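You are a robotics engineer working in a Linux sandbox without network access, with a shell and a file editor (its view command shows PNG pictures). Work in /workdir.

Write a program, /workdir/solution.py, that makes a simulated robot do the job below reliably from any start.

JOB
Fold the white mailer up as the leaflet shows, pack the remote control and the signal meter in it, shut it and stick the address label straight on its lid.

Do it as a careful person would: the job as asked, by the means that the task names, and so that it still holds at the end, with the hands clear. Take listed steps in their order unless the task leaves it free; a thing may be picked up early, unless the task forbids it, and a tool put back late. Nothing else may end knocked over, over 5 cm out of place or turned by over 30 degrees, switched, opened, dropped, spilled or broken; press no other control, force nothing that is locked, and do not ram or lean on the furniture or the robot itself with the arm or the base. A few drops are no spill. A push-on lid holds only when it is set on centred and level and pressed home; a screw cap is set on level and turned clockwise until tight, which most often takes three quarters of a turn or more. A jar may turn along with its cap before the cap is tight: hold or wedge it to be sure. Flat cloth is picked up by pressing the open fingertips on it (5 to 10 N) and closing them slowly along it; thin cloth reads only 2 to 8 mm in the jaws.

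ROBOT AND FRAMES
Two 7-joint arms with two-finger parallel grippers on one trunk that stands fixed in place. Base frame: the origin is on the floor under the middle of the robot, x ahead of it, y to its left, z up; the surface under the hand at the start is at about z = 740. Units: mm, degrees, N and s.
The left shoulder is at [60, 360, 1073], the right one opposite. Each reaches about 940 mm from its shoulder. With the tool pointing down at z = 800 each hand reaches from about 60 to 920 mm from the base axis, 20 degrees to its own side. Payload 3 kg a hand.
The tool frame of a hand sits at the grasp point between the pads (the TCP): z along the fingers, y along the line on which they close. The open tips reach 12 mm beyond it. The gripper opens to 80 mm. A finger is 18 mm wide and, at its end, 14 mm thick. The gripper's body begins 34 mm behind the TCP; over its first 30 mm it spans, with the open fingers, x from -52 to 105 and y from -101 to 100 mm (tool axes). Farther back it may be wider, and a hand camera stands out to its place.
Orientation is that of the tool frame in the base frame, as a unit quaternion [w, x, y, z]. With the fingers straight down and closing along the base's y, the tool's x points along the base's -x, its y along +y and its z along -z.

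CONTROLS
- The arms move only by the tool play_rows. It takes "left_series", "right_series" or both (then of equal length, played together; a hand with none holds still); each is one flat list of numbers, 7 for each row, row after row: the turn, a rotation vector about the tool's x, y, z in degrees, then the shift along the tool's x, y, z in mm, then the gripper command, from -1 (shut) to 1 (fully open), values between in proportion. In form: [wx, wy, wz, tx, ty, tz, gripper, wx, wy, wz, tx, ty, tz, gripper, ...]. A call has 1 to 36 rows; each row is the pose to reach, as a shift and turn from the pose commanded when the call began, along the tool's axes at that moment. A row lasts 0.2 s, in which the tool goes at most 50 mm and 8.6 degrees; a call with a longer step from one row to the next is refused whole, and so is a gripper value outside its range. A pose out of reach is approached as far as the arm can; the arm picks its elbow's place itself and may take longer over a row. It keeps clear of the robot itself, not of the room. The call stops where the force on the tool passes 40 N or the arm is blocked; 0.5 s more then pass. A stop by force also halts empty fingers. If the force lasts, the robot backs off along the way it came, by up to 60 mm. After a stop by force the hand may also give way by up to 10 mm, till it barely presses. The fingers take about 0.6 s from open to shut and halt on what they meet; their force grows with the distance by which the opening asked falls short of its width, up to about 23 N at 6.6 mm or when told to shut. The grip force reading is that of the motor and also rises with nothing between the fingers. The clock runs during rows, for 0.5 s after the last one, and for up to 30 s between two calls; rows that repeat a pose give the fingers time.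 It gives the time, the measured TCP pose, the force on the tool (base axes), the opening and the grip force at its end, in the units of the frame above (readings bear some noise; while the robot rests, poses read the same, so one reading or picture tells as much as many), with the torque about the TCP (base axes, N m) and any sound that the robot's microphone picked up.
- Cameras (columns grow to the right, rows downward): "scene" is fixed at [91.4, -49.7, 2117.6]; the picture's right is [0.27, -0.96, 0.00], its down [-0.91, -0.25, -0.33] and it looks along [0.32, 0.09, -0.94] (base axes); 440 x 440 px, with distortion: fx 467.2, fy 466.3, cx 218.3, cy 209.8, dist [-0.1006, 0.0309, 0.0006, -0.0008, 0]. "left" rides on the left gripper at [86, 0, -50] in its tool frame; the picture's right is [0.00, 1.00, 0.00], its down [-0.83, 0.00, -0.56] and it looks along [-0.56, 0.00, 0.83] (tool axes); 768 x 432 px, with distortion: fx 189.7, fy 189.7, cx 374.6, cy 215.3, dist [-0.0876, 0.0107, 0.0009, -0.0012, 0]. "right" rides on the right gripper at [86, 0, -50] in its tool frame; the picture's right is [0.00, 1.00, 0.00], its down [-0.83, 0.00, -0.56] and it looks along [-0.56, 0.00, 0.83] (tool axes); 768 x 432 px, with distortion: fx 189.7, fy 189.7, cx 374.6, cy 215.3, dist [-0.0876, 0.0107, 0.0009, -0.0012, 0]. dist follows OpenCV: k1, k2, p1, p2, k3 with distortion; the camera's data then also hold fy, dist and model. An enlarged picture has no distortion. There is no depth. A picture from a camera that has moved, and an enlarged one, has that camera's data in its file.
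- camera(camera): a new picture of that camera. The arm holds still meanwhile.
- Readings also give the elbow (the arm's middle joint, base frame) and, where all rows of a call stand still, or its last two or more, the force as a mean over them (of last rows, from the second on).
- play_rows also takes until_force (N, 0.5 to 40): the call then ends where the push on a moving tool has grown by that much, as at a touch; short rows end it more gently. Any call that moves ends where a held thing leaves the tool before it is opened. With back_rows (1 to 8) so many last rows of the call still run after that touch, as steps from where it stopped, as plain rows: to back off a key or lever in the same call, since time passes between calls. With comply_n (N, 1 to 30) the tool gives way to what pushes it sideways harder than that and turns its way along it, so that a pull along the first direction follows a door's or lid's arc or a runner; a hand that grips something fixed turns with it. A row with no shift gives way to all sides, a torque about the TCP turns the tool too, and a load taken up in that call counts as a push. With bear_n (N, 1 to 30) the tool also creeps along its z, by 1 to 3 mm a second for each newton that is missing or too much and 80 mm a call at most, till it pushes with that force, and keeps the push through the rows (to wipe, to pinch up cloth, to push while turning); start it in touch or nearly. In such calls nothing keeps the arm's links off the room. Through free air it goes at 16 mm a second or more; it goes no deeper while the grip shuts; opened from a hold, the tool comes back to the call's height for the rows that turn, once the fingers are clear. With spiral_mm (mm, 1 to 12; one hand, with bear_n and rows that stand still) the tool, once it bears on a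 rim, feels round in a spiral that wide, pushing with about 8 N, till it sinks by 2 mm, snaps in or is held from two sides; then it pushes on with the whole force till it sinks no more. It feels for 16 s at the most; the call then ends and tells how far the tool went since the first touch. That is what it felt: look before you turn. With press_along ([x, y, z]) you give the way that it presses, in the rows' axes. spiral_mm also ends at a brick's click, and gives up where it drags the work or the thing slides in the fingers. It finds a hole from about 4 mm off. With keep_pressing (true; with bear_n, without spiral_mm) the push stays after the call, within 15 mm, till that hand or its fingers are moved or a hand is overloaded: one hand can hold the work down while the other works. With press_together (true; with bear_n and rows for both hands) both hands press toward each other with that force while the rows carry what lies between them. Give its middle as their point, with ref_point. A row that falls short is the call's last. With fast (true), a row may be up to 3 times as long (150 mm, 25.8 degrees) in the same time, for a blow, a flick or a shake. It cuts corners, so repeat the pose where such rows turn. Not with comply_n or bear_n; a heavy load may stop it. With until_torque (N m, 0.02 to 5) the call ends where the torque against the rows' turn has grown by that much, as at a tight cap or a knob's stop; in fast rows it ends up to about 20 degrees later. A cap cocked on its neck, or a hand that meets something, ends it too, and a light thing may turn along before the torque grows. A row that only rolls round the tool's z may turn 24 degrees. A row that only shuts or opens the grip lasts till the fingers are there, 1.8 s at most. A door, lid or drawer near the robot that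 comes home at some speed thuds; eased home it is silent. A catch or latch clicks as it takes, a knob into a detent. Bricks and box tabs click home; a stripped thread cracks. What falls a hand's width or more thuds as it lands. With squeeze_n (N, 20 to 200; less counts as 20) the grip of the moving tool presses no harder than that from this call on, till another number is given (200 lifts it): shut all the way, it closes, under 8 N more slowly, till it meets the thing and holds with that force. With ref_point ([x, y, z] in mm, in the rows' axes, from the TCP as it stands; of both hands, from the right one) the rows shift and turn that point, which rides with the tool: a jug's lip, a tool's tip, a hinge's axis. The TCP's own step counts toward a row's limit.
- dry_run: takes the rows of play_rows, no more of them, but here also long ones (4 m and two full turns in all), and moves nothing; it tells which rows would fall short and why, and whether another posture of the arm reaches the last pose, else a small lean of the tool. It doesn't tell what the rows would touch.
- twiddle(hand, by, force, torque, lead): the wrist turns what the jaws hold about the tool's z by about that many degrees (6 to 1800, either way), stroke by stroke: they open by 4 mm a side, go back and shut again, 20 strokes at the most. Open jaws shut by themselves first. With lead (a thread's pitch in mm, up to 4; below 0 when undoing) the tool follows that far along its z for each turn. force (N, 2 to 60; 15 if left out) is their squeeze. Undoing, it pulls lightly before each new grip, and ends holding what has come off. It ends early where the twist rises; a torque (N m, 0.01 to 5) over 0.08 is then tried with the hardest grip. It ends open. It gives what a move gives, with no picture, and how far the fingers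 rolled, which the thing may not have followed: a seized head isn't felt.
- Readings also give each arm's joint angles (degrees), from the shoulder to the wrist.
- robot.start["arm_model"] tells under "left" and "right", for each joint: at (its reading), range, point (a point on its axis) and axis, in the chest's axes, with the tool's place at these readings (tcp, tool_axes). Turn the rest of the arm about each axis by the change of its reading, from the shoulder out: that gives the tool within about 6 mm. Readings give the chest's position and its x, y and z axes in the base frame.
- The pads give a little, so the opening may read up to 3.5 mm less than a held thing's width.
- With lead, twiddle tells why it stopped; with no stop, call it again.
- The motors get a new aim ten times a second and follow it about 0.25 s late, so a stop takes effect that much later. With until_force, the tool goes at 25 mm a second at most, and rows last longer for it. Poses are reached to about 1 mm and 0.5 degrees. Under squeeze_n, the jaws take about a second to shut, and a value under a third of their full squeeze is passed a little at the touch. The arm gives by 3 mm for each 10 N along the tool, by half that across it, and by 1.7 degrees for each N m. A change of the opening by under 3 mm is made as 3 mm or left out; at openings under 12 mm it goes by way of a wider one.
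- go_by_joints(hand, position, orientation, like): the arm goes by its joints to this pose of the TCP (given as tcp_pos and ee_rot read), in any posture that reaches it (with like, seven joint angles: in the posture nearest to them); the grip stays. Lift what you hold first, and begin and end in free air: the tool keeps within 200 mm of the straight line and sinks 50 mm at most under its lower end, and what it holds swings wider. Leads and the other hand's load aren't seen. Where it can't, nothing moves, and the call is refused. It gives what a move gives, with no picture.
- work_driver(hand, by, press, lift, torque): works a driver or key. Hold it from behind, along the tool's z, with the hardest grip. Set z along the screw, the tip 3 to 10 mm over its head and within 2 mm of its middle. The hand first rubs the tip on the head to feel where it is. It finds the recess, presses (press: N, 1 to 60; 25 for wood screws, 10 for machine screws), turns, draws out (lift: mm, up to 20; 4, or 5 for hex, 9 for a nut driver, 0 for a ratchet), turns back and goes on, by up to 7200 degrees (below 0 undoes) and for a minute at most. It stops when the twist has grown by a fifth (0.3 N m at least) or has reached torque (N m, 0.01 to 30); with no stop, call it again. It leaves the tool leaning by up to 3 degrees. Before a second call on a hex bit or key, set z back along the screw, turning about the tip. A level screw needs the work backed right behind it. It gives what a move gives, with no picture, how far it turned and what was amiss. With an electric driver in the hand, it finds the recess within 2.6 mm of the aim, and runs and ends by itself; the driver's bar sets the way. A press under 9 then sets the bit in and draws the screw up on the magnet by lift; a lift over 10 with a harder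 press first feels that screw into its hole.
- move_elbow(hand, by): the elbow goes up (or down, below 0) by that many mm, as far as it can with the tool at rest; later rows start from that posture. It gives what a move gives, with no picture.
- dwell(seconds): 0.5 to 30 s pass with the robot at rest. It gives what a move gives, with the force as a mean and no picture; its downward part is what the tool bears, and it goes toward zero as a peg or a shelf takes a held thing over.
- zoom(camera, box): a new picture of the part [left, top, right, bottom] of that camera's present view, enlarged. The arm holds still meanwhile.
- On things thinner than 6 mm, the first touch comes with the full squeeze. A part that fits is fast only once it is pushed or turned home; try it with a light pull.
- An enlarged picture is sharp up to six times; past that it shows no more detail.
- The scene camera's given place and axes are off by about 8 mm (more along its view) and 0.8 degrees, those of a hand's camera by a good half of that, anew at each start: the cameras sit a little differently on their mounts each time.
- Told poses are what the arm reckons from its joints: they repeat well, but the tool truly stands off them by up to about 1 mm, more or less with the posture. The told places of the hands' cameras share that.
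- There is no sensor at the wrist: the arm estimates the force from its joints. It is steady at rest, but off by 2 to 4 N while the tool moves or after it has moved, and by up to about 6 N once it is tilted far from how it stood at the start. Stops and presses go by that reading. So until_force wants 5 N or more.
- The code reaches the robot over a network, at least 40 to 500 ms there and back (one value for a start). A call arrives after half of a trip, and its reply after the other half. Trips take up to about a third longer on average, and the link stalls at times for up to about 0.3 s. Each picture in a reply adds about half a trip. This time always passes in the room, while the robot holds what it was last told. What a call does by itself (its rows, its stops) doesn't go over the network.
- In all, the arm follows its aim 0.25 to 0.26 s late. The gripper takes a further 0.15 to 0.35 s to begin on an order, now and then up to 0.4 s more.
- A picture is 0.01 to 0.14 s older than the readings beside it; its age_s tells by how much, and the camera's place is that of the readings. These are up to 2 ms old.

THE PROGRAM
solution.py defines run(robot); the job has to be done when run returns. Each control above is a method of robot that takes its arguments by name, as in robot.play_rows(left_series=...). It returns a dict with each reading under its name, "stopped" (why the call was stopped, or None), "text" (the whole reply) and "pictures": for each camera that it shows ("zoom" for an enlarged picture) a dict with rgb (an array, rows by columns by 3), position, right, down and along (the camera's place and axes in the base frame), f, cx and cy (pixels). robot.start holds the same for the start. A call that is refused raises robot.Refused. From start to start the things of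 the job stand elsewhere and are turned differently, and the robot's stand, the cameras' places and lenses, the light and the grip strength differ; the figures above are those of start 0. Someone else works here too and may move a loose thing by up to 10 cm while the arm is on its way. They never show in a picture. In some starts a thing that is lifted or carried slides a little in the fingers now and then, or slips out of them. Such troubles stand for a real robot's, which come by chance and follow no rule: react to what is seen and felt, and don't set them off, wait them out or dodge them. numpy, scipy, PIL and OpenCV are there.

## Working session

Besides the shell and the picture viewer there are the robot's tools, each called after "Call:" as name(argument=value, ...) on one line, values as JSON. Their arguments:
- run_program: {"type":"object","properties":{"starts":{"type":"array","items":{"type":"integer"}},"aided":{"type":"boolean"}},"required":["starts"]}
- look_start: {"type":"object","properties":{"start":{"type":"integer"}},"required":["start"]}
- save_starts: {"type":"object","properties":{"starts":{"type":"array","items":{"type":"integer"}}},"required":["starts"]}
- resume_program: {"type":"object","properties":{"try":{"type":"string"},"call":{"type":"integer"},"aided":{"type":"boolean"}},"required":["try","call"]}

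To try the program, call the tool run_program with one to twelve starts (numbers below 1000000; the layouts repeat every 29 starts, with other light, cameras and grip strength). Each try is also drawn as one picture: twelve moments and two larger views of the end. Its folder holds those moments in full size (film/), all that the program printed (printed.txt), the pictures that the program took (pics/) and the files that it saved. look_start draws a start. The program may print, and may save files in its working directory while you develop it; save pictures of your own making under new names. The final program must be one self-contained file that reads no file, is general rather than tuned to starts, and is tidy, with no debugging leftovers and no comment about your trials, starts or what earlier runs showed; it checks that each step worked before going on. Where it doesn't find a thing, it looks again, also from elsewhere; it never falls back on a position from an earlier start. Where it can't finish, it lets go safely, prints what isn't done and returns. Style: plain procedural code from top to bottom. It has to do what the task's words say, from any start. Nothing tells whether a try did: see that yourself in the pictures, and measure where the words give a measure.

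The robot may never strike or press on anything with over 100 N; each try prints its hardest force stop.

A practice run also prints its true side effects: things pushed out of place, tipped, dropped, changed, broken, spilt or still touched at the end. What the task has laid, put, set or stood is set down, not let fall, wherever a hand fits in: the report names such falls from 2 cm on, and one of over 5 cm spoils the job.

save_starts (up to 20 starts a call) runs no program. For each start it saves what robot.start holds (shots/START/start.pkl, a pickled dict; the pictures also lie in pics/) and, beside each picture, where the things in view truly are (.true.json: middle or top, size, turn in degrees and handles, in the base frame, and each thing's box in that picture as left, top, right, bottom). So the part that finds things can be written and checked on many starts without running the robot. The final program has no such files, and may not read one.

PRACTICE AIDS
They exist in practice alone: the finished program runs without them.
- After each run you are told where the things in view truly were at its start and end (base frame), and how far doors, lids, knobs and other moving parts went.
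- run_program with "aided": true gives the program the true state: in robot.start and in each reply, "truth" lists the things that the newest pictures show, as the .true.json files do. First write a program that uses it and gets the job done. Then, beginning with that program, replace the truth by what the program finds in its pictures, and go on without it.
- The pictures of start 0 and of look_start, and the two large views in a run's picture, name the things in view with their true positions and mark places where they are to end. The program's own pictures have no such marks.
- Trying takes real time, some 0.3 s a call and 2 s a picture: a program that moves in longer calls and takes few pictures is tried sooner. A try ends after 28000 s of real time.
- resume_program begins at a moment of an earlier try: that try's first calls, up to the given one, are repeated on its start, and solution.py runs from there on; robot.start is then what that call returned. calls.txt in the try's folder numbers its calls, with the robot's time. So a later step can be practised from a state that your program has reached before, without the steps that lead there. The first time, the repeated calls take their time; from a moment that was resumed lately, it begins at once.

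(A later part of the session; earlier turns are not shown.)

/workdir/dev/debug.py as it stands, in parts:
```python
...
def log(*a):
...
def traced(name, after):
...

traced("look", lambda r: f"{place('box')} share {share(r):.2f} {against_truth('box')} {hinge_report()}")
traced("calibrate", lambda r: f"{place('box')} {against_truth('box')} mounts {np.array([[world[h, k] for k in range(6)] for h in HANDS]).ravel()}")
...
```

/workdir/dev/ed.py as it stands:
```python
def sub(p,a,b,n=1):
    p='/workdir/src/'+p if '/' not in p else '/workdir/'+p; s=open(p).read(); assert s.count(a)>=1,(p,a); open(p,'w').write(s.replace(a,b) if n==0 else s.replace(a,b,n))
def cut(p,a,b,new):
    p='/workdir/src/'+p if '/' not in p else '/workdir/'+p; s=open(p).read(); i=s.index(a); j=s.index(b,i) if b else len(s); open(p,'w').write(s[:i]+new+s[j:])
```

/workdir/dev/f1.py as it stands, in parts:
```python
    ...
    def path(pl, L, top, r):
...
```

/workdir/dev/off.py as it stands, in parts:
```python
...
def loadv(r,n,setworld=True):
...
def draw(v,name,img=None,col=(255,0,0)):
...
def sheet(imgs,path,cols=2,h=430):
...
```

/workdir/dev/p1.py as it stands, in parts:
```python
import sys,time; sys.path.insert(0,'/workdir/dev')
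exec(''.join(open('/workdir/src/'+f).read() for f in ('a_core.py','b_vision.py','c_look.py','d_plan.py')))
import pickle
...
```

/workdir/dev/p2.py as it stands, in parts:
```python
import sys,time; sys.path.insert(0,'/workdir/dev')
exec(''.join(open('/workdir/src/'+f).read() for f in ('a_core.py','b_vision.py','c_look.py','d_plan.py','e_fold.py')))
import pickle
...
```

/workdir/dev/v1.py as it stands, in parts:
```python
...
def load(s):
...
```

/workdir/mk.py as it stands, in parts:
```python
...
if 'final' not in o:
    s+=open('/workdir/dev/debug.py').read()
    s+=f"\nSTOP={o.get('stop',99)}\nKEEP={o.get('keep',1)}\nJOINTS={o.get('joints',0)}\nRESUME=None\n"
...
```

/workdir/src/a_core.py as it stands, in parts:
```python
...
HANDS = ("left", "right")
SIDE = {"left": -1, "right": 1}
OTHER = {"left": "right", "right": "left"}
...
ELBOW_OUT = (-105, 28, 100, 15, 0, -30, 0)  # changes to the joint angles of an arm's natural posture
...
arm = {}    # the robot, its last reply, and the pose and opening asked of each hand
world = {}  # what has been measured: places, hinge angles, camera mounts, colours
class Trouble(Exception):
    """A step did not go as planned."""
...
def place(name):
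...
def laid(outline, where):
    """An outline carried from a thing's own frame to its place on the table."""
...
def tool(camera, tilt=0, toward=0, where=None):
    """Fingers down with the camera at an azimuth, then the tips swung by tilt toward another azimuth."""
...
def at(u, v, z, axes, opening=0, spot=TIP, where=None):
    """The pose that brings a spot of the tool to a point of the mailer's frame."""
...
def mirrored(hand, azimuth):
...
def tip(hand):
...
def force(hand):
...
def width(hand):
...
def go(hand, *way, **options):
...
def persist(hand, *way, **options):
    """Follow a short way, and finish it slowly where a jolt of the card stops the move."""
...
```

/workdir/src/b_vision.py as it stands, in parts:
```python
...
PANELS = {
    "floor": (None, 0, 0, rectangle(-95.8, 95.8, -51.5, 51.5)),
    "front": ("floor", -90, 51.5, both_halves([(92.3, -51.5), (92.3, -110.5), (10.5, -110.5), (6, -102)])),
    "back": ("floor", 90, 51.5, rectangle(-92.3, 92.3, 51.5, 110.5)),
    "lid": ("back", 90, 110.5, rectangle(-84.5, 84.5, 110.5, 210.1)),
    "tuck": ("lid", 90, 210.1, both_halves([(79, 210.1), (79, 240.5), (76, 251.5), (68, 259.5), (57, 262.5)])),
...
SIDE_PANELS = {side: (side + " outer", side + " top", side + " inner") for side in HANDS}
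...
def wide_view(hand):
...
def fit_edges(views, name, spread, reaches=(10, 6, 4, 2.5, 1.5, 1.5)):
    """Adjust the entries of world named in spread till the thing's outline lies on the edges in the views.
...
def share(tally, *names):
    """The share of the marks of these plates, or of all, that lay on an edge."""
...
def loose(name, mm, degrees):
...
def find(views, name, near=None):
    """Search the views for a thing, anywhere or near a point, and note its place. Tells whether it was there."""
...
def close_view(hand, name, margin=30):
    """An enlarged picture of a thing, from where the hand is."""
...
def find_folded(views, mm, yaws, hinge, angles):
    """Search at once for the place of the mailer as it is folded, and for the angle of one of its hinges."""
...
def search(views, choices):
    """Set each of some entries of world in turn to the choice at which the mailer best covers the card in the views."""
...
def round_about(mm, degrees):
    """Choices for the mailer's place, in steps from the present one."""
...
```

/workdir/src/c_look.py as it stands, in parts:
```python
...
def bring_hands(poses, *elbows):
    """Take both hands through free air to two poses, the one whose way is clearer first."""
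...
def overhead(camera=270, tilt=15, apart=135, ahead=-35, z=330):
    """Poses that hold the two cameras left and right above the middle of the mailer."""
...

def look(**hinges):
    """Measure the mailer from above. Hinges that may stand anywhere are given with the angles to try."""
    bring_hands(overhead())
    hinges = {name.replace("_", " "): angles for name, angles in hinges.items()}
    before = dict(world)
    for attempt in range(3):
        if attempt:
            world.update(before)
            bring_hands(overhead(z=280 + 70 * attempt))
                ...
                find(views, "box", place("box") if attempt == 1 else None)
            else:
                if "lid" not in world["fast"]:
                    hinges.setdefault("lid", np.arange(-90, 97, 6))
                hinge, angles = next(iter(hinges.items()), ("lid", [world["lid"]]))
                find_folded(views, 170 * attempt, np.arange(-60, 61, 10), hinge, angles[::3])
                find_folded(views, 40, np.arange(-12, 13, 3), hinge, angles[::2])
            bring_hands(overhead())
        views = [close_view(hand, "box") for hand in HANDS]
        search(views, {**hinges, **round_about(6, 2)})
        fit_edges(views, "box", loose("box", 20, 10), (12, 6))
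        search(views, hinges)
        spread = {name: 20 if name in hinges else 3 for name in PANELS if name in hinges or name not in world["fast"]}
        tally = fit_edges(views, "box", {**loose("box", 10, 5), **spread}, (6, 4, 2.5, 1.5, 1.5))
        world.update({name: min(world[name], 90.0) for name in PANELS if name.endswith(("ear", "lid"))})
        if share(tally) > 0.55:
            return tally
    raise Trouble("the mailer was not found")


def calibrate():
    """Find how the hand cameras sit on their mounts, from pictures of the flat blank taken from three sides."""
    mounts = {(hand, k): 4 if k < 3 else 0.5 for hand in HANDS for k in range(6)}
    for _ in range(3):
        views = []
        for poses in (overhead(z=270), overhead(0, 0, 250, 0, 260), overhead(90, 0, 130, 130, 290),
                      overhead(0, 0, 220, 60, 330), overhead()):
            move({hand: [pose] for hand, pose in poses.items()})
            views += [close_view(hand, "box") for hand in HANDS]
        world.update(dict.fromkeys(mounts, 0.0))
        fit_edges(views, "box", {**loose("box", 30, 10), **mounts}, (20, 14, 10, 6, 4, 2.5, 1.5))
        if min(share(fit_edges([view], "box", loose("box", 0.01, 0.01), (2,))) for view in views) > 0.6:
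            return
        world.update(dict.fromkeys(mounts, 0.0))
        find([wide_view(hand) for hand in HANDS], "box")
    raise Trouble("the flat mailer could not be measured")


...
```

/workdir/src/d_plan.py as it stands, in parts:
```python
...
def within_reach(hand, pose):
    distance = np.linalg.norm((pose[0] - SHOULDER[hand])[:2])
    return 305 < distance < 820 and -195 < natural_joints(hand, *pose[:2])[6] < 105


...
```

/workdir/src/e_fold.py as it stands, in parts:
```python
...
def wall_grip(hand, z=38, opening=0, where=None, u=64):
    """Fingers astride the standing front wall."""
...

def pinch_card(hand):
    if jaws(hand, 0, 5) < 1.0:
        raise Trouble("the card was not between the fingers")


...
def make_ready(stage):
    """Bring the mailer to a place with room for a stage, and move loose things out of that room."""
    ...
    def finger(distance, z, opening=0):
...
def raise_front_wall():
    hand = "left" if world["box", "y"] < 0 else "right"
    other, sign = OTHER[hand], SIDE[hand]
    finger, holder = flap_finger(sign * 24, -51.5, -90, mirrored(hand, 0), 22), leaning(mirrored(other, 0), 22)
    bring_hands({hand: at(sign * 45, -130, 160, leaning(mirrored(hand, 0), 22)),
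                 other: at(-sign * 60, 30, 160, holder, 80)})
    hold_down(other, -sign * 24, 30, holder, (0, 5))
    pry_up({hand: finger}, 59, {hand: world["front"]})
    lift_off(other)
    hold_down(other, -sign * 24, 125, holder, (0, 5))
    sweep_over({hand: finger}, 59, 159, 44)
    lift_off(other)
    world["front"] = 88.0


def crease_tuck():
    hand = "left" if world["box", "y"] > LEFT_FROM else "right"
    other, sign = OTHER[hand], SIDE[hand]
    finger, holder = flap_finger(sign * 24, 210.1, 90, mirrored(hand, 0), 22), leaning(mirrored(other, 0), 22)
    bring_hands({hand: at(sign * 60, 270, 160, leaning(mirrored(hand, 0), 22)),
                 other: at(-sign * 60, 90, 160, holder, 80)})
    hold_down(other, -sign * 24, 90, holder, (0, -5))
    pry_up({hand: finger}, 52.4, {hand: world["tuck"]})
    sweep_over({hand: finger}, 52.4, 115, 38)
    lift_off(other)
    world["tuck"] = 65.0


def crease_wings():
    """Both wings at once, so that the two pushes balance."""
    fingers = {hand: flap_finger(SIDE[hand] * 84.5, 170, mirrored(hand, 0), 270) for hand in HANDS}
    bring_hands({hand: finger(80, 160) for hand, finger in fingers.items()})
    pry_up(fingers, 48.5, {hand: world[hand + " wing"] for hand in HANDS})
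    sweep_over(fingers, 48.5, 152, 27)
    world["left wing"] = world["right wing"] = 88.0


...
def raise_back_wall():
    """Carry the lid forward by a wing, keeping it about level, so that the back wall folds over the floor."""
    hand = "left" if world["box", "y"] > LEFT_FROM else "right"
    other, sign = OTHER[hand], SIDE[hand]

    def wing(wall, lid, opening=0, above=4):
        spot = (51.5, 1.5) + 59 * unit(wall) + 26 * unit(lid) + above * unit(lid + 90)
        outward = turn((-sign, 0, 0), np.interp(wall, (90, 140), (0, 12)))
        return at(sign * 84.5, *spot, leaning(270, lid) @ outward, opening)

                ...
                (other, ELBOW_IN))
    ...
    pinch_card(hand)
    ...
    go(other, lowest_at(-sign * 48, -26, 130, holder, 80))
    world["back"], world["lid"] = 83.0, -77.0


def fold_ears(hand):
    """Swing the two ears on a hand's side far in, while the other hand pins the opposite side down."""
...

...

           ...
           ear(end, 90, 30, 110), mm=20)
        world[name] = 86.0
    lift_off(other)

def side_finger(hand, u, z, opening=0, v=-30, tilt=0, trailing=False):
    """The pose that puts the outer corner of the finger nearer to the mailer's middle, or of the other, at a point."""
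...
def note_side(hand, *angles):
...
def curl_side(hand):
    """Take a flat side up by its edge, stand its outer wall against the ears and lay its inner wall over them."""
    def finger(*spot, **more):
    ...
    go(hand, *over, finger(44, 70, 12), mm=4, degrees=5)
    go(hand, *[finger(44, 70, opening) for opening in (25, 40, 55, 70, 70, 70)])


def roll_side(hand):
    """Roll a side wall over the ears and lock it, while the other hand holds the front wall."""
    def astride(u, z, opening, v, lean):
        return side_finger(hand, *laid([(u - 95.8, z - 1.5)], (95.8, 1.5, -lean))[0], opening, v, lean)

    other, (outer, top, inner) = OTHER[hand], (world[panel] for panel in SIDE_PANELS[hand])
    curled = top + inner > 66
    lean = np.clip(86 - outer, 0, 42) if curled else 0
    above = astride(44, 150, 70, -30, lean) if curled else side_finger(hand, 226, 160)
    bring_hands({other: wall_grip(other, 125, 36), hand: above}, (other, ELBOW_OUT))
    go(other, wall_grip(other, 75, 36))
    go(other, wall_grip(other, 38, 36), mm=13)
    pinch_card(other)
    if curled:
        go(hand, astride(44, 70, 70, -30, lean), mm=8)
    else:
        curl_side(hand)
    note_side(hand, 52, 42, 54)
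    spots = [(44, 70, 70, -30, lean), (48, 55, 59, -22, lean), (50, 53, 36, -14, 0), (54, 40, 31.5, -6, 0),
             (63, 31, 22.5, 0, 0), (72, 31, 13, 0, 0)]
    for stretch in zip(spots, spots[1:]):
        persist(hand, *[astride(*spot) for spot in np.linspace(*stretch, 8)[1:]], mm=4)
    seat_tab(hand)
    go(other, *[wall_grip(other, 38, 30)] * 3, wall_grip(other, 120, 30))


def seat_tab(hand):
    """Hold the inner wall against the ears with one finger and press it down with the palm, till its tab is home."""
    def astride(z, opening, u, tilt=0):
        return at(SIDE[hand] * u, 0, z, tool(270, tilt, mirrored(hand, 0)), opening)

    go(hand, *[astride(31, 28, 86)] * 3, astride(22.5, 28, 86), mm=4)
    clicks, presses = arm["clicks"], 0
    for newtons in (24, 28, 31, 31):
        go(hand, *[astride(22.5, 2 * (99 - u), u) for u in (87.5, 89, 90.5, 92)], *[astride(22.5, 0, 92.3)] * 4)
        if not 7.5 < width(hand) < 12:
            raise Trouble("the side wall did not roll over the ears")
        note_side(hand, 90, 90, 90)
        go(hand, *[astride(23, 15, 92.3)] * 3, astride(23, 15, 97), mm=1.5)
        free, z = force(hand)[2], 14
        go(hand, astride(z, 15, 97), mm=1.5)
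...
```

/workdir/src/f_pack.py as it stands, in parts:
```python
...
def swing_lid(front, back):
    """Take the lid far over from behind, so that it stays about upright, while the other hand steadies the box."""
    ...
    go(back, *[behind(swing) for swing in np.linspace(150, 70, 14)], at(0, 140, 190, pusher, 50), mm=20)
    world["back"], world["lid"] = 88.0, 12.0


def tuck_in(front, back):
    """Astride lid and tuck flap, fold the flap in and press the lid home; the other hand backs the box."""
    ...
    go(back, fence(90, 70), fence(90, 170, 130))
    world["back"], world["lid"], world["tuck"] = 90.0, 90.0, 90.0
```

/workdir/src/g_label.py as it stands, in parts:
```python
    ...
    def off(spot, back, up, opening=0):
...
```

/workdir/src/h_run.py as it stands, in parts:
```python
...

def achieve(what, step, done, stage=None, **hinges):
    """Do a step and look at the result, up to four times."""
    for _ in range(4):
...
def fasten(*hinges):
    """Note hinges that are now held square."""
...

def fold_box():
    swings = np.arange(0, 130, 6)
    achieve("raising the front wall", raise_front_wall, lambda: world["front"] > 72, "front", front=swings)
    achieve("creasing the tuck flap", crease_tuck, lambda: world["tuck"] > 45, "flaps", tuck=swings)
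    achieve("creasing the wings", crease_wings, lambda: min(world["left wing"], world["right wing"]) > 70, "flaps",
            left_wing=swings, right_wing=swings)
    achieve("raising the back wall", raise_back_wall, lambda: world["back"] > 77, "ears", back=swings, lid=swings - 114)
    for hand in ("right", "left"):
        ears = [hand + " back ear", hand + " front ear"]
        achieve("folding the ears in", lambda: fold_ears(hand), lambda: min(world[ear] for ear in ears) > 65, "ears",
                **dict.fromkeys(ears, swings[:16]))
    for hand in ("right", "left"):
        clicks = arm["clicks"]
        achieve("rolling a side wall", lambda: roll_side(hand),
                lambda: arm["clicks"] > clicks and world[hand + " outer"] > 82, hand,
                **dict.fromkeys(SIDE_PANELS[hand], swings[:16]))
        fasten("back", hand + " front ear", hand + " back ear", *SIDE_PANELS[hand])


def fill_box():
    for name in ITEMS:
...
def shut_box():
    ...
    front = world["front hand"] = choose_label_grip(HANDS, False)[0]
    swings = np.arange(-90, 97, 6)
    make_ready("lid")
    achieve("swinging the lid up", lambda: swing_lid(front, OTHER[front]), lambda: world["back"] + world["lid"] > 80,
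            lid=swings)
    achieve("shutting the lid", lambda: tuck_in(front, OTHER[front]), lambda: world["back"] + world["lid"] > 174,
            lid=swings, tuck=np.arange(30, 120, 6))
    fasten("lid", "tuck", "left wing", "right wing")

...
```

```bash
cd /workdir && python - <<'E'
exec(open('dev/ed.py').read())
cut('e_fold.py','    go(hand, *[finger(44, 70, opening) for',None,'''

def roll_side(hand):
    """Roll a side wall over the ears and lock it, while the other hand holds the front wall."""
    def astride(u, z, opening, v, tilt, lean):
        return side_finger(hand, *laid((u - 95.8, z - 1.5), (95.8, 1.5, -lean)), opening, v, tilt + lean)

    other, (outer, top, inner) = OTHER[hand], (world[panel] for panel in SIDE_PANELS[hand])
    curled = outer > 30 and top + inner > 52
    lean = np.clip(86 - outer, 24, 38) if curled else 26
    above = astride(52, 150, 70, -30, 0, lean) if curled else side_finger(hand, 226, 160)
    bring_hands({other: wall_grip(other, 125, 36), hand: above}, (other, ELBOW_OUT))
    go(other, wall_grip(other, 75, 36))
    go(other, wall_grip(other, 38, 36), mm=13)
    pinch_card(other)
    if curled:
        go(hand, astride(52, 100, 70, -30, 0, lean), astride(44, 70, 70, -30, 0, lean), mm=8)
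    else:
        curl_side(hand)
        go(hand, *[astride(44, 70, 12, -30, 0, now) for now in np.linspace(0, lean, 7)],
           *[astride(44, 70, 70, -30, 0, lean)] * 3)
    note_side(hand, 52, 42, 54)
    spots = [(44, 70, 70, -30, 0, lean), (47, 61, 62, -24, 7, lean), (50, 60, 36, -16, 10, 0), (54, 43, 31.5, -7, 4, 0),
             (63, 31, 22.5, 0, 0, 0), (72, 31, 13, 0, 0, 0)]
    for stretch in zip(spots, spots[1:]):
        persist(hand, *[astride(*spot) for spot in np.linspace(*stretch, 8)[1:]], mm=4)
    seat_tab(hand)
    go(other, *[wall_grip(other, 38, 30)] * 3, wall_grip(other, 120, 30))


def seat_tab(hand):
    """Guide the inner wall down between the fingers and press it with the palm, till its tab clicks into the floor."""
    def astride(z, opening, u, tilt=0):
        return at(SIDE[hand] * u, 0, z, tool(270, tilt, mirrored(hand, 0)), opening)

    go(hand, *[astride(31, 28, 86)] * 3, astride(22.5, 28, 86), mm=4)
    clicks = arm["clicks"]
    for play in (0.3, -0.2, 0.8, -0.5):
        go(hand, *[astride(22.5, 2 * (99 - u), u) for u in (87.5, 89, 90.5, 92)], *[astride(22.5, 0, 92.3)] * 4)
        thickness, middle = width(hand), abs(tip(hand)[0])
        if not 7.5 < thickness < 12:
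            raise Trouble("the side wall did not roll over the ears")
        note_side(hand, 90, 90, 90)
        go(hand, *[astride(22.5, 15, middle)] * 3)
        free, z = force(hand)[2], 12
        go(hand, *[astride(22, thickness + play, middle)] * 4)
        go(hand, *[astride(z, thickness + play, middle)] * 3, mm=1.2, slack=30)
        go(hand, *[astride(z, 15, middle + 1)] * 4, slack=30)
        for tilt in (3, 4.5, 3.5):
            z -= np.clip((22 - force(hand)[2] + free) / 3.5, -2, 2.5)
            go(hand, *[astride(z, 15, middle + 0.7 * tilt, tilt)] * 6, mm=1.2, slack=30)
        go(hand, astride(22.5, 15, middle + 1), mm=4)
        if arm["clicks"] > clicks:
            break
    go(hand, *[astride(22.5, 40, 92.3)] * 4, astride(90, 40, 92.3))
''')
cut('c_look.py','        views = [close_view(hand, "box") for hand in HANDS]\n        search','    raise Trouble("the mailer was not found")','''        if fit_box([close_view(hand, "box") for hand in HANDS], hinges) > 0.55:
            return
''')
sub('c_look.py','def look(**hinges):','''def fit_box(views, hinges):
    """Fit the mailer from the expected angles and from searched ones, and keep the better. Gives its share of edges."""
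    spread = {name: 20 if name in hinges else 3 for name in PANELS if name in hinges or name not in world["fast"]}
    expected, fits = dict(world), []
    for choices in ({}, hinges)[:1 + bool(hinges)]:
        world.update(expected)
        search(views, {**choices, **round_about(6, 2)})
        fit_edges(views, "box", loose("box", 20, 10), (12, 6))
        search(views, choices)
        tally = fit_edges(views, "box", {**loose("box", 10, 5), **spread}, (6, 4, 2.5, 1.5, 1.5))
        fits.append((sum(3 * found - 2 * sought for sought, found in tally.values()), share(tally), dict(world)))
    _, found, best = max(fits, key=lambda fit: fit[0])
    world.update(best)
    world.update({name: min(world[name], 90.0) for name in PANELS if name.endswith(("ear", "lid"))})
    return found


def look(**hinges):''')
sub('d_plan.py','distance < 820','distance < 785',0)
sub('dev/debug.py','''traced("look", lambda r: f"{place('box')} share {share(r):.2f} ''','''traced("fit_box", lambda r, *a: f"{place('box')} share {r:.2f} ''')
E
grep -n "look(" src/*.py | grep -v "def " | cut -c1-100; cat > /workdir/dev/looks.py <<'E'
exec(open('/workdir/dev/off.py').read())
import re,os
sw=np.arange(0,130,6); s2=np.arange(-90,97,6)
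H={1:dict(front=sw),2:dict(tuck=sw),3:{'left wing':sw,'right wing':sw},4:dict(back=sw,lid=sw-114),11:dict(lid=s2),12:dict(lid=s2,tuck=np.arange(30,120,6))}
for k,h in ((5,'right'),(6,'left')):
    H[k]=dict.fromkeys([h+' back ear',h+' front ear'],sw[:16]); H[k+2]=dict.fromkeys(SIDE_PANELS[h],sw[:16])
TN = {"front": "front wall", "back": "back wall", "lid": "lid", "tuck": "tuck flap"}
for _s in HANDS: TN.update({_s + " wing": _s + " lid wing", _s + " front ear": _s + " front ear", _s + " back ear": _s + " back ear",_s + " outer": _s + " outer wall"})
cnt=0
for d in sorted(sum((glob.glob('/workdir/runs/%s*'%a) for a in sys.argv[1:]),[])):
    k=0; did=False
    for l in open(d+'/log.txt'):
        m=re.search(r'#### step (\d+)',l)
        if m: k=int(m.group(1)); did=False
        if re.search('hold_down|pry_up|roll_side|swing_lid|tuck_in',l): did=True
        if ('== look' in l or '== fit_box' in l) and did and k in H:
            did=False; n=int(l[1:].split()[0])
            if not os.path.exists(d+'/v%03d.pkl'%n): continue
            views=[loadv(os.path.basename(d),j) for j in (n-1,n)]
            s=fit_box(views,H[k]); T=views[1]['truth']; cnt+=1
            bad=['%s %.0f/%.0f'%(h,world[h],T[TN[h]]['now']) for h in H[k] if h in TN and TN[h] in T and n-T[TN[h]]['n']<5 and abs(world[h]-T[TN[h]]['now'])>12]
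            if bad or s<0.7: print(os.path.basename(d),k,n,round(s,2),bad,flush=True)
print(cnt)
E
(python dev/looks.py 100 092_start1 > /tmp/l1.txt 2>&1 & python dev/looks.py 102 092_start2 > /tmp/l2.txt 2>&1; wait); cat /tmp/l1.txt /tmp/l2.txt
```

```text
src/e_fold.py:80:        look()
src/h_run.py:34:        look(**hinges)
092_start11 12 470 0.84 ['tuck 107/88']
092_start13 12 555 0.85 ['tuck 103/88']
092_start14 12 514 0.88 ['tuck 103/88']
100_start12 4 242 0.62 ['back 38/61', 'lid -9/-66']
100_start22 4 250 0.64 []
100_start22 12 518 0.87 ['tuck 102/88']
100_start23 5 272 0.87 ['right back ear 71/88']
100_start3 12 508 0.88 ['tuck 103/88']
100_start4 12 482 0.84 ['tuck 103/88']
100_start5 12 486 0.88 ['tuck 104/88']
100_start7 12 493 0.84 ['tuck 104/87']
100_start8 4 244 0.68 []
100_start8 12 500 0.82 ['tuck 105/88']
147
092_start23 12 532 0.87 ['tuck 108/88']
092_start26 12 491 0.86 ['tuck 103/88']
102_start16 12 488 0.84 ['tuck 102/88']
102_start17 12 454 0.89 ['tuck 104/88']
102_start18 4 182 0.64 []
102_start18 6 250 0.87 ['left back ear 76/88']
102_start18 12 504 0.81 ['tuck 104/88']
102_start19 12 535 0.86 ['tuck 104/88']
102_start21 12 463 0.92 ['tuck 102/88']
102_start27 5 282 0.9 ['right front ear 30/86']
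102_start27 5 301 0.88 ['right front ear 43/86']
102_start27 5 320 0.88 ['right front ear 27/86']
102_start4 4 200 0.65 []
102_start4 12 484 0.85 ['tuck 103/88']
123
```

```bash
cd /workdir && cat > /tmp/t.py <<'E'
exec(open('/workdir/dev/off.py').read())
sw=np.arange(0,130,6); imgs=[]
for r,n in (('102_start18',182),('100_start12',242)):
    views=[loadv(r,j) for j in (n-1,n)]
    s=fit_box(views,dict(back=sw,lid=sw-114)); print(s,{k:round(world[k]) for k in PANELS if abs(world[k])>3},{k:round(t['now']) for k,t in views[1]['truth'].items() if abs(t.get('now',0))>3},views[1]['truth']['white mailer'])
    imgs+=[draw(v,'box') for v in views[:1]]
sheet(imgs,'/tmp/a.png',2,330)
E
python /tmp/t.py
```

```text
0.6433823529411765 {'front': 91, 'back': 84, 'lid': -76, 'tuck': 69, 'left wing': 93, 'left front ear': -16, 'right wing': 92, 'right front ear': -16} {'left lid wing': 91, 'left back ear': -28, 'lid': -76, 'back wall': 85, 'right lid wing': 90, 'right back ear': -27, 'left front ear': -16, 'front wall': 82, 'right front ear': -16, 'tuck flap': 65} {'name': 'white mailer', 'centre': [445.0, 24.0, 741.0], 'size': [191.0, 103.0, 3.0], 'yaw': -90.0, 'tilt': 0, 'foot_top_z': [740.0, 743.0], 'n': 182}
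0.6173469387755102 {'front': 84, 'back': 38, 'lid': -9, 'tuck': 74, 'left wing': 92, 'left front ear': -12, 'right wing': 94, 'right front ear': -13} {'right front ear': -13, 'front wall': 81, 'left lid wing': 90, 'back wall': 61, 'lid': -66, 'left front ear': -13, 'right lid wing': 78, 'tuck flap': 66} {'name': 'white mailer', 'centre': [436.0, 23.0, 742.0], 'size': [191.0, 103.0, 3.0], 'yaw': -90.0, 'tilt': 0, 'foot_top_z': [740.0, 743.0], 'n': 242}
```

View /tmp/a.png

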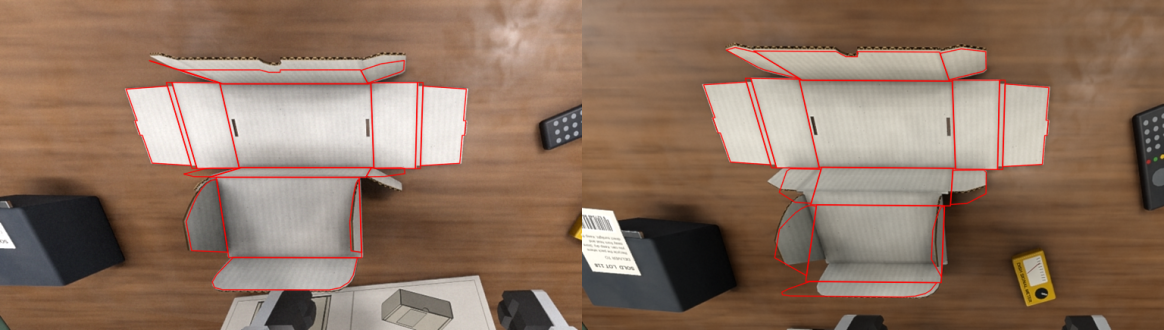

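```bash
cd /workdir && python - <<'E'
exec(open('dev/ed.py').read())
cut('c_look.py','def fit_box(','def calibrate','''def swings(hinge):
    """The angles at which a hinge is looked for."""
    return np.arange(-114 if hinge == "lid" else 0, 130 if hinge.endswith(("front", "back", "tuck", "wing")) else 91, 6)


def fit_box(views, aims):
    """Fit the mailer from the angles aimed at, the last known ones and searched ones. Gives the best fit's share."""
    spread = {name: 20 if name in aims else 3 for name in PANELS if name in aims or name not in world["fast"]}
    known, fits = dict(world), []
    for guess, choices in [({}, {}), (aims, {}), ({}, {hinge: swings(hinge) for hinge in aims})][:3 if aims else 1]:
        world.update(known, **guess)
        search(views, {**choices, **round_about(6, 2)})
        fit_edges(views, "box", loose("box", 20, 10), (12, 6))
        search(views, choices)
        tally = fit_edges(views, "box", {**loose("box", 10, 5), **spread}, (6, 4, 2.5, 1.5, 1.5))
        fits.append((sum(3 * found - 2 * sought for sought, found in tally.values()), share(tally), dict(world)))
    _, found, best = max(fits, key=lambda fit: fit[0])
    world.update(best)
    world.update({name: min(world[name], 90.0) for name in PANELS if name.endswith(("ear", "lid"))})
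    return found


def look(aims):
    """Measure the mailer from above. Hinges that may stand anywhere are given with the angles aimed at."""
    bring_hands(overhead())
    before = dict(world)
    for attempt in range(3):
        if attempt:
            world.update(before)
            bring_hands(overhead(z=280 + 70 * attempt))
            views = [wide_view(hand) for hand in HANDS]
            if world["back"] < 30:
                find(views, "box", place("box") if attempt == 1 else None)
            else:
                if "lid" not in world["fast"] and "lid" not in aims:
                    aims = {**aims, "lid": world["lid"]}
                hinge = next(iter(aims), "lid")
                angles = swings(hinge) if aims else [world["lid"]]
                find_folded(views, 170 * attempt, np.arange(-60, 61, 10), hinge, angles[::-3])
                find_folded(views, 40, np.arange(-12, 13, 3), hinge, angles[::-2])
            bring_hands(overhead())
        if fit_box([close_view(hand, "box") for hand in HANDS], aims) > 0.55:
            return
    raise Trouble("the mailer was not found")


''')
sub('e_fold.py','        look()','        look({})')
for a in ('    world["front"] = 88.0\n','    world["tuck"] = 65.0\n','    world["left wing"] = world["right wing"] = 88.0\n','    world["back"], world["lid"] = 83.0, -77.0\n','        world[name] = 86.0\n','        note_side(hand, 90, 90, 90)\n'):
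    sub('e_fold.py',a,'')
sub('e_fold.py','''    pinch_card(hand)
    go(hand, *[wing(now, np.interp''','''    pinch_card(hand)
    world.update({"back": 60.0, "lid": -65.0, "left back ear": -21.0, "right back ear": -21.0})
    go(hand, *[wing(now, np.interp''')
sub('f_pack.py','    world["back"], world["lid"], world["tuck"] = 90.0, 90.0, 90.0\n','')
sub('f_pack.py','    world["back"], world["lid"] = 88.0, 12.0\n','    world["lid"] = 10.0\n')
sub('h_run.py','def achieve(what, step, done, stage=None, **hinges):\n    """Do a step and look at the result, up to four times."""','def achieve(what, step, done, stage=None, **aims):\n    """Do a step and look at the result, up to four times. The aims are the angles at which it should leave hinges."""')
sub('h_run.py','look(**hinges)','look(aims)')
cut('h_run.py','def fold_box','def fill_box','''def fold_box():
    wings = dict.fromkeys(("left wing", "right wing"), 90)
    achieve("raising the front wall", raise_front_wall, lambda: world["front"] > 72, "front", front=88)
    achieve("creasing the tuck flap", crease_tuck, lambda: world["tuck"] > 45, "flaps", tuck=66)
    achieve("creasing the wings", crease_wings, lambda: min(map(world.get, wings)) > 70, "flaps", **wings)
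    achieve("raising the back wall", raise_back_wall, lambda: world["back"] > 77, "ears", back=83, lid=-77, front=85)
    for hand in ("right", "left"):
        ears = dict.fromkeys((hand + " back ear", hand + " front ear"), 87)
        achieve("folding the ears in", lambda: fold_ears(hand), lambda: min(map(world.get, ears)) > 65, "ears", **ears)
    for hand in ("right", "left"):
        clicks = arm["clicks"]
        achieve("rolling a side wall", lambda: roll_side(hand),
                lambda: arm["clicks"] > clicks and world[hand + " outer"] > 82, hand,
                **dict.fromkeys(SIDE_PANELS[hand], 90))
        fasten("back", hand + " front ear", hand + " back ear", *SIDE_PANELS[hand])


''')
cut('h_run.py','    swings = np.arange(-90, 97, 6)','    fasten("lid"','''    make_ready("lid")
    achieve("swinging the lid up", lambda: swing_lid(front, OTHER[front]), lambda: world["lid"] > -10, lid=10)
    achieve("shutting the lid", lambda: tuck_in(front, OTHER[front]), lambda: world["lid"] > 84, lid=90, tuck=90)
''')
cut('dev/looks.py','sw=np','TN =','''H={1:dict(front=88),2:dict(tuck=66),3:{'left wing':90,'right wing':90},4:dict(back=83,lid=-77,front=85),11:dict(lid=10),12:dict(lid=90,tuck=90)}
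for k,h in ((5,'right'),(6,'left')):
    H[k]=dict.fromkeys([h+' back ear',h+' front ear'],87); H[k+2]=dict.fromkeys(SIDE_PANELS[h],90)
''')
sub('dev/looks.py','            s=fit_box','''            w0=pickle.load(open(d+'/state%02d.pkl'%k,'rb'))['world']; world.update({h:w0[h] for h in H[k]})
            if k==4 and world['lid']>-5: world.update({"back": 60.0, "lid": -65.0, "left back ear": -21.0, "right back ear": -21.0}) if views[1]['truth']['back wall']['now']>10 else 0
            if k in (7,8): world.update(zip(H[k],(52.,42.,54.)))
            if k>8: world['back']=90.
            s=fit_box''')
sub('dev/looks.py',"if h in TN and","if h in TN and (k,h)!=(12,'tuck') and")
E
grep -n "look\b\|def look\|look=" dev/fake.py | cut -c1-200; (python dev/looks.py 100 092_start1 089_start1 > /tmp/l1.txt 2>&1 & python dev/looks.py 102 092_start2 089_start2 > /tmp/l2.txt 2>&1; wait); cat /tmp/l1.txt /tmp/l2.txt; for d in runs/10[02]*; do sed -n '/step 11/,/step 12/p' $d/log.txt | grep "== look" | tail -1 | grep -o " lid=[-0-9/]*" | tr '\n' ' '; done
```

```text
67:def look(**k): bring_hands(overhead()); return {}
089_start16 5 206 0.89 ['right back ear 67/88']
089_start16 12 458 0.5 ['lid 55/37']
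089_start16 12 476 0.53 ['lid 90/39']
089_start16 12 494 0.42 ['lid 66/39']
100_start4 6 282 0.92 ['left back ear 61/88']
100_start5 5 261 0.91 ['right back ear 71/88', 'right front ear 66/86']
184
089_start20 5 295 0.87 ['right back ear 67/88']
089_start20 6 328 0.88 ['left back ear 65/88', 'left front ear 62/85']
092_start22 5 312 0.86 ['right back ear 75/88', 'right front ear 64/86']
092_start23 5 265 0.85 ['right back ear 74/88']
092_start25 5 248 0.91 ['right back ear 66/88']
102_start16 5 220 0.77 ['right back ear 67/88']
102_start17 6 236 0.94 ['left back ear 68/88', 'left front ear 62/85']
102_start19 6 313 0.87 ['left back ear 61/88', 'left front ear 58/86']
102_start21 5 230 0.91 ['right back ear 75/88']
102_start4 6 268 0.9 ['left back ear 59/88', 'left front ear 71/86']
156
 lid=15/10  lid=15/10  lid=15/10  lid=15/10  lid=15/10  lid=15/10  lid=15/10  lid=15/10  lid=15/10  lid=15/10  lid=15/10  lid=15/10  lid=15/10  lid=15/10  lid=15/10  lid=15/10 
```

```bash
cd /workdir; ls; wc -l src/*.py; cat src/c_look.py
```

```text
dev
geo.py
mk.py
mk.sh
pics
runs
shots
solution.py
src
start0
  280 src/a_core.py
  449 src/b_vision.py
  131 src/c_look.py
  214 src/d_plan.py
  323 src/e_fold.py
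  193 src/f_pack.py
  191 src/g_label.py
   99 src/h_run.py
 1880 total


# ---------------------------------------------------------------- looking

def rise(height=200):
    """Take both hands straight up to a height above the table, as far as they can go."""
    for hand in (arm["busy"], OTHER[arm["busy"]]):
        if arm[hand][0][2] < TABLE + height - 5:
            go(hand, shifted(hand, (0, 0, TABLE + height - arm[hand][0][2])), slack=60)


def watching(hand, x, y, z=330, camera=270, tilt=15):
    """The pose that holds a hand's camera over a point of the table."""
    return at(-y, x, z, tool(mirrored(hand, camera), tilt, 270, SQUARE), 80, CAMERA, SQUARE)


def aside(hand):
    return watching(hand, 440, -SIDE[hand] * 340)


def bring_hands(poses, *elbows):
    """Take both hands through free air to two poses, the one whose way is clearer first."""
    rise()
    room = {hand: np.linalg.norm(poses[hand][0][:2] - arm[OTHER[hand]][0][:2]) for hand in HANDS}
    first, second = sorted(HANDS, key=room.get, reverse=True)
    postures = {hand: np.add(natural_joints(hand, *poses[hand][:2]), change) for hand, change in elbows}
    try:
        travel(first, poses[first], postures.get(first))
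    except Trouble:
        travel(second, aside(second))
        travel(first, poses[first], postures.get(first))
    travel(second, poses[second], postures.get(second))
    move({hand: [poses[hand]] * 3 for hand in HANDS})


def overhead(camera=270, tilt=15, apart=135, ahead=-35, z=330):
    """Poses that hold the two cameras left and right above the middle of the mailer."""
    points = corners(plates("box"))
    x, y, _ = (points.min(axis=0) + points.max(axis=0)) / 2
    return {hand: watching(hand, x + ahead, y - SIDE[hand] * apart, z, camera, tilt) for hand in HANDS}


def swings(hinge):
    """The angles at which a hinge is looked for."""
    return np.arange(-114 if hinge == "lid" else 0, 130 if hinge.endswith(("front", "back", "tuck", "wing")) else 91, 6)


def fit_box(views, aims):
    """Fit the mailer from the angles aimed at, the last known ones and searched ones. Gives the best fit's share."""
    spread = {name: 20 if name in aims else 3 for name in PANELS if name in aims or name not in world["fast"]}
    known, fits = dict(world), []
    for guess, choices in [({}, {}), (aims, {}), ({}, {hinge: swings(hinge) for hinge in aims})][:3 if aims else 1]:
        world.update(known, **guess)
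        search(views, {**choices, **round_about(6, 2)})
        fit_edges(views, "box", loose("box", 20, 10), (12, 6))
        search(views, choices)
        tally = fit_edges(views, "box", {**loose("box", 10, 5), **spread}, (6, 4, 2.5, 1.5, 1.5))
        fits.append((sum(3 * found - 2 * sought for sought, found in tally.values()), share(tally), dict(world)))
    _, found, best = max(fits, key=lambda fit: fit[0])
    world.update(best)
    world.update({name: min(world[name], 90.0) for name in PANELS if name.endswith(("ear", "lid"))})
    return found


def look(aims):
    """Measure the mailer from above. Hinges that may stand anywhere are given with the angles aimed at."""
    bring_hands(overhead())
    before = dict(world)
    for attempt in range(3):
        if attempt:
            world.update(before)
            bring_hands(overhead(z=280 + 70 * attempt))
            views = [wide_view(hand) for hand in HANDS]
            if world["back"] < 30:
                find(views, "box", place("box") if attempt == 1 else None)
            else:
                if "lid" not in world["fast"] and "lid" not in aims:
                    aims = {**aims, "lid": world["lid"]}
                hinge = next(iter(aims), "lid")
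                angles = swings(hinge) if aims else [world["lid"]]
                find_folded(views, 170 * attempt, np.arange(-60, 61, 10), hinge, angles[::-3])
                find_folded(views, 40, np.arange(-12, 13, 3), hinge, angles[::-2])
            bring_hands(overhead())
        if fit_box([close_view(hand, "box") for hand in HANDS], aims) > 0.55:
            return
    raise Trouble("the mailer was not found")


def calibrate():
    """Find how the hand cameras sit on their mounts, from pictures of the flat blank taken from three sides."""
    mounts = {(hand, k): 4 if k < 3 else 0.5 for hand in HANDS for k in range(6)}
    for _ in range(3):
        views = []
        for poses in (overhead(z=270), overhead(0, 0, 250, 0, 260), overhead(90, 0, 130, 130, 290),
                      overhead(0, 0, 220, 60, 330), overhead()):
            move({hand: [pose] for hand, pose in poses.items()})
            views += [close_view(hand, "box") for hand in HANDS]
        world.update(dict.fromkeys(mounts, 0.0))
        fit_edges(views, "box", {**loose("box", 30, 10), **mounts}, (20, 14, 10, 6, 4, 2.5, 1.5))
        if min(share(fit_edges([view], "box", loose("box", 0.01, 0.01), (2,))) for view in views) > 0.6:
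            return
        world.update(dict.fromkeys(mounts, 0.0))
        find([wide_view(hand) for hand in HANDS], "box")
    raise Trouble("the flat mailer could not be measured")


def survey():
    """Find the table and everything on it."""
    views, names = [], ("box", "leaflet", "label", *ITEMS)
    for x, apart, z in ((440, 200, 400), (540, 330, 370), (360, 140, 450)):
        move({hand: [watching(hand, x, 30 - SIDE[hand] * apart, z)] for hand in HANDS})
        views += [wide_view(hand) for hand in HANDS]
        find_table(views)
        if all(find(views, name) for name in names):
            break
    else:
        raise Trouble("not all of the things were found")
    calibrate()
    find_table(views)
    for name in names[1:]:
        find(views, name, place(name))


def relocate(hand, name):
    """Measure a loose thing from where the hand is. Tells how far it lay from where it was last seen."""
    before = place(name)
    view = wide_view(hand)
    if not find([view], name, before):
        return np.inf
    fit_edges([close_view(hand, name)], name, loose(name, 10, 8))
    return np.linalg.norm(place(name)[:2] - before[:2]) + abs(wrap(place(name)[2] - before[2], 180))
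```

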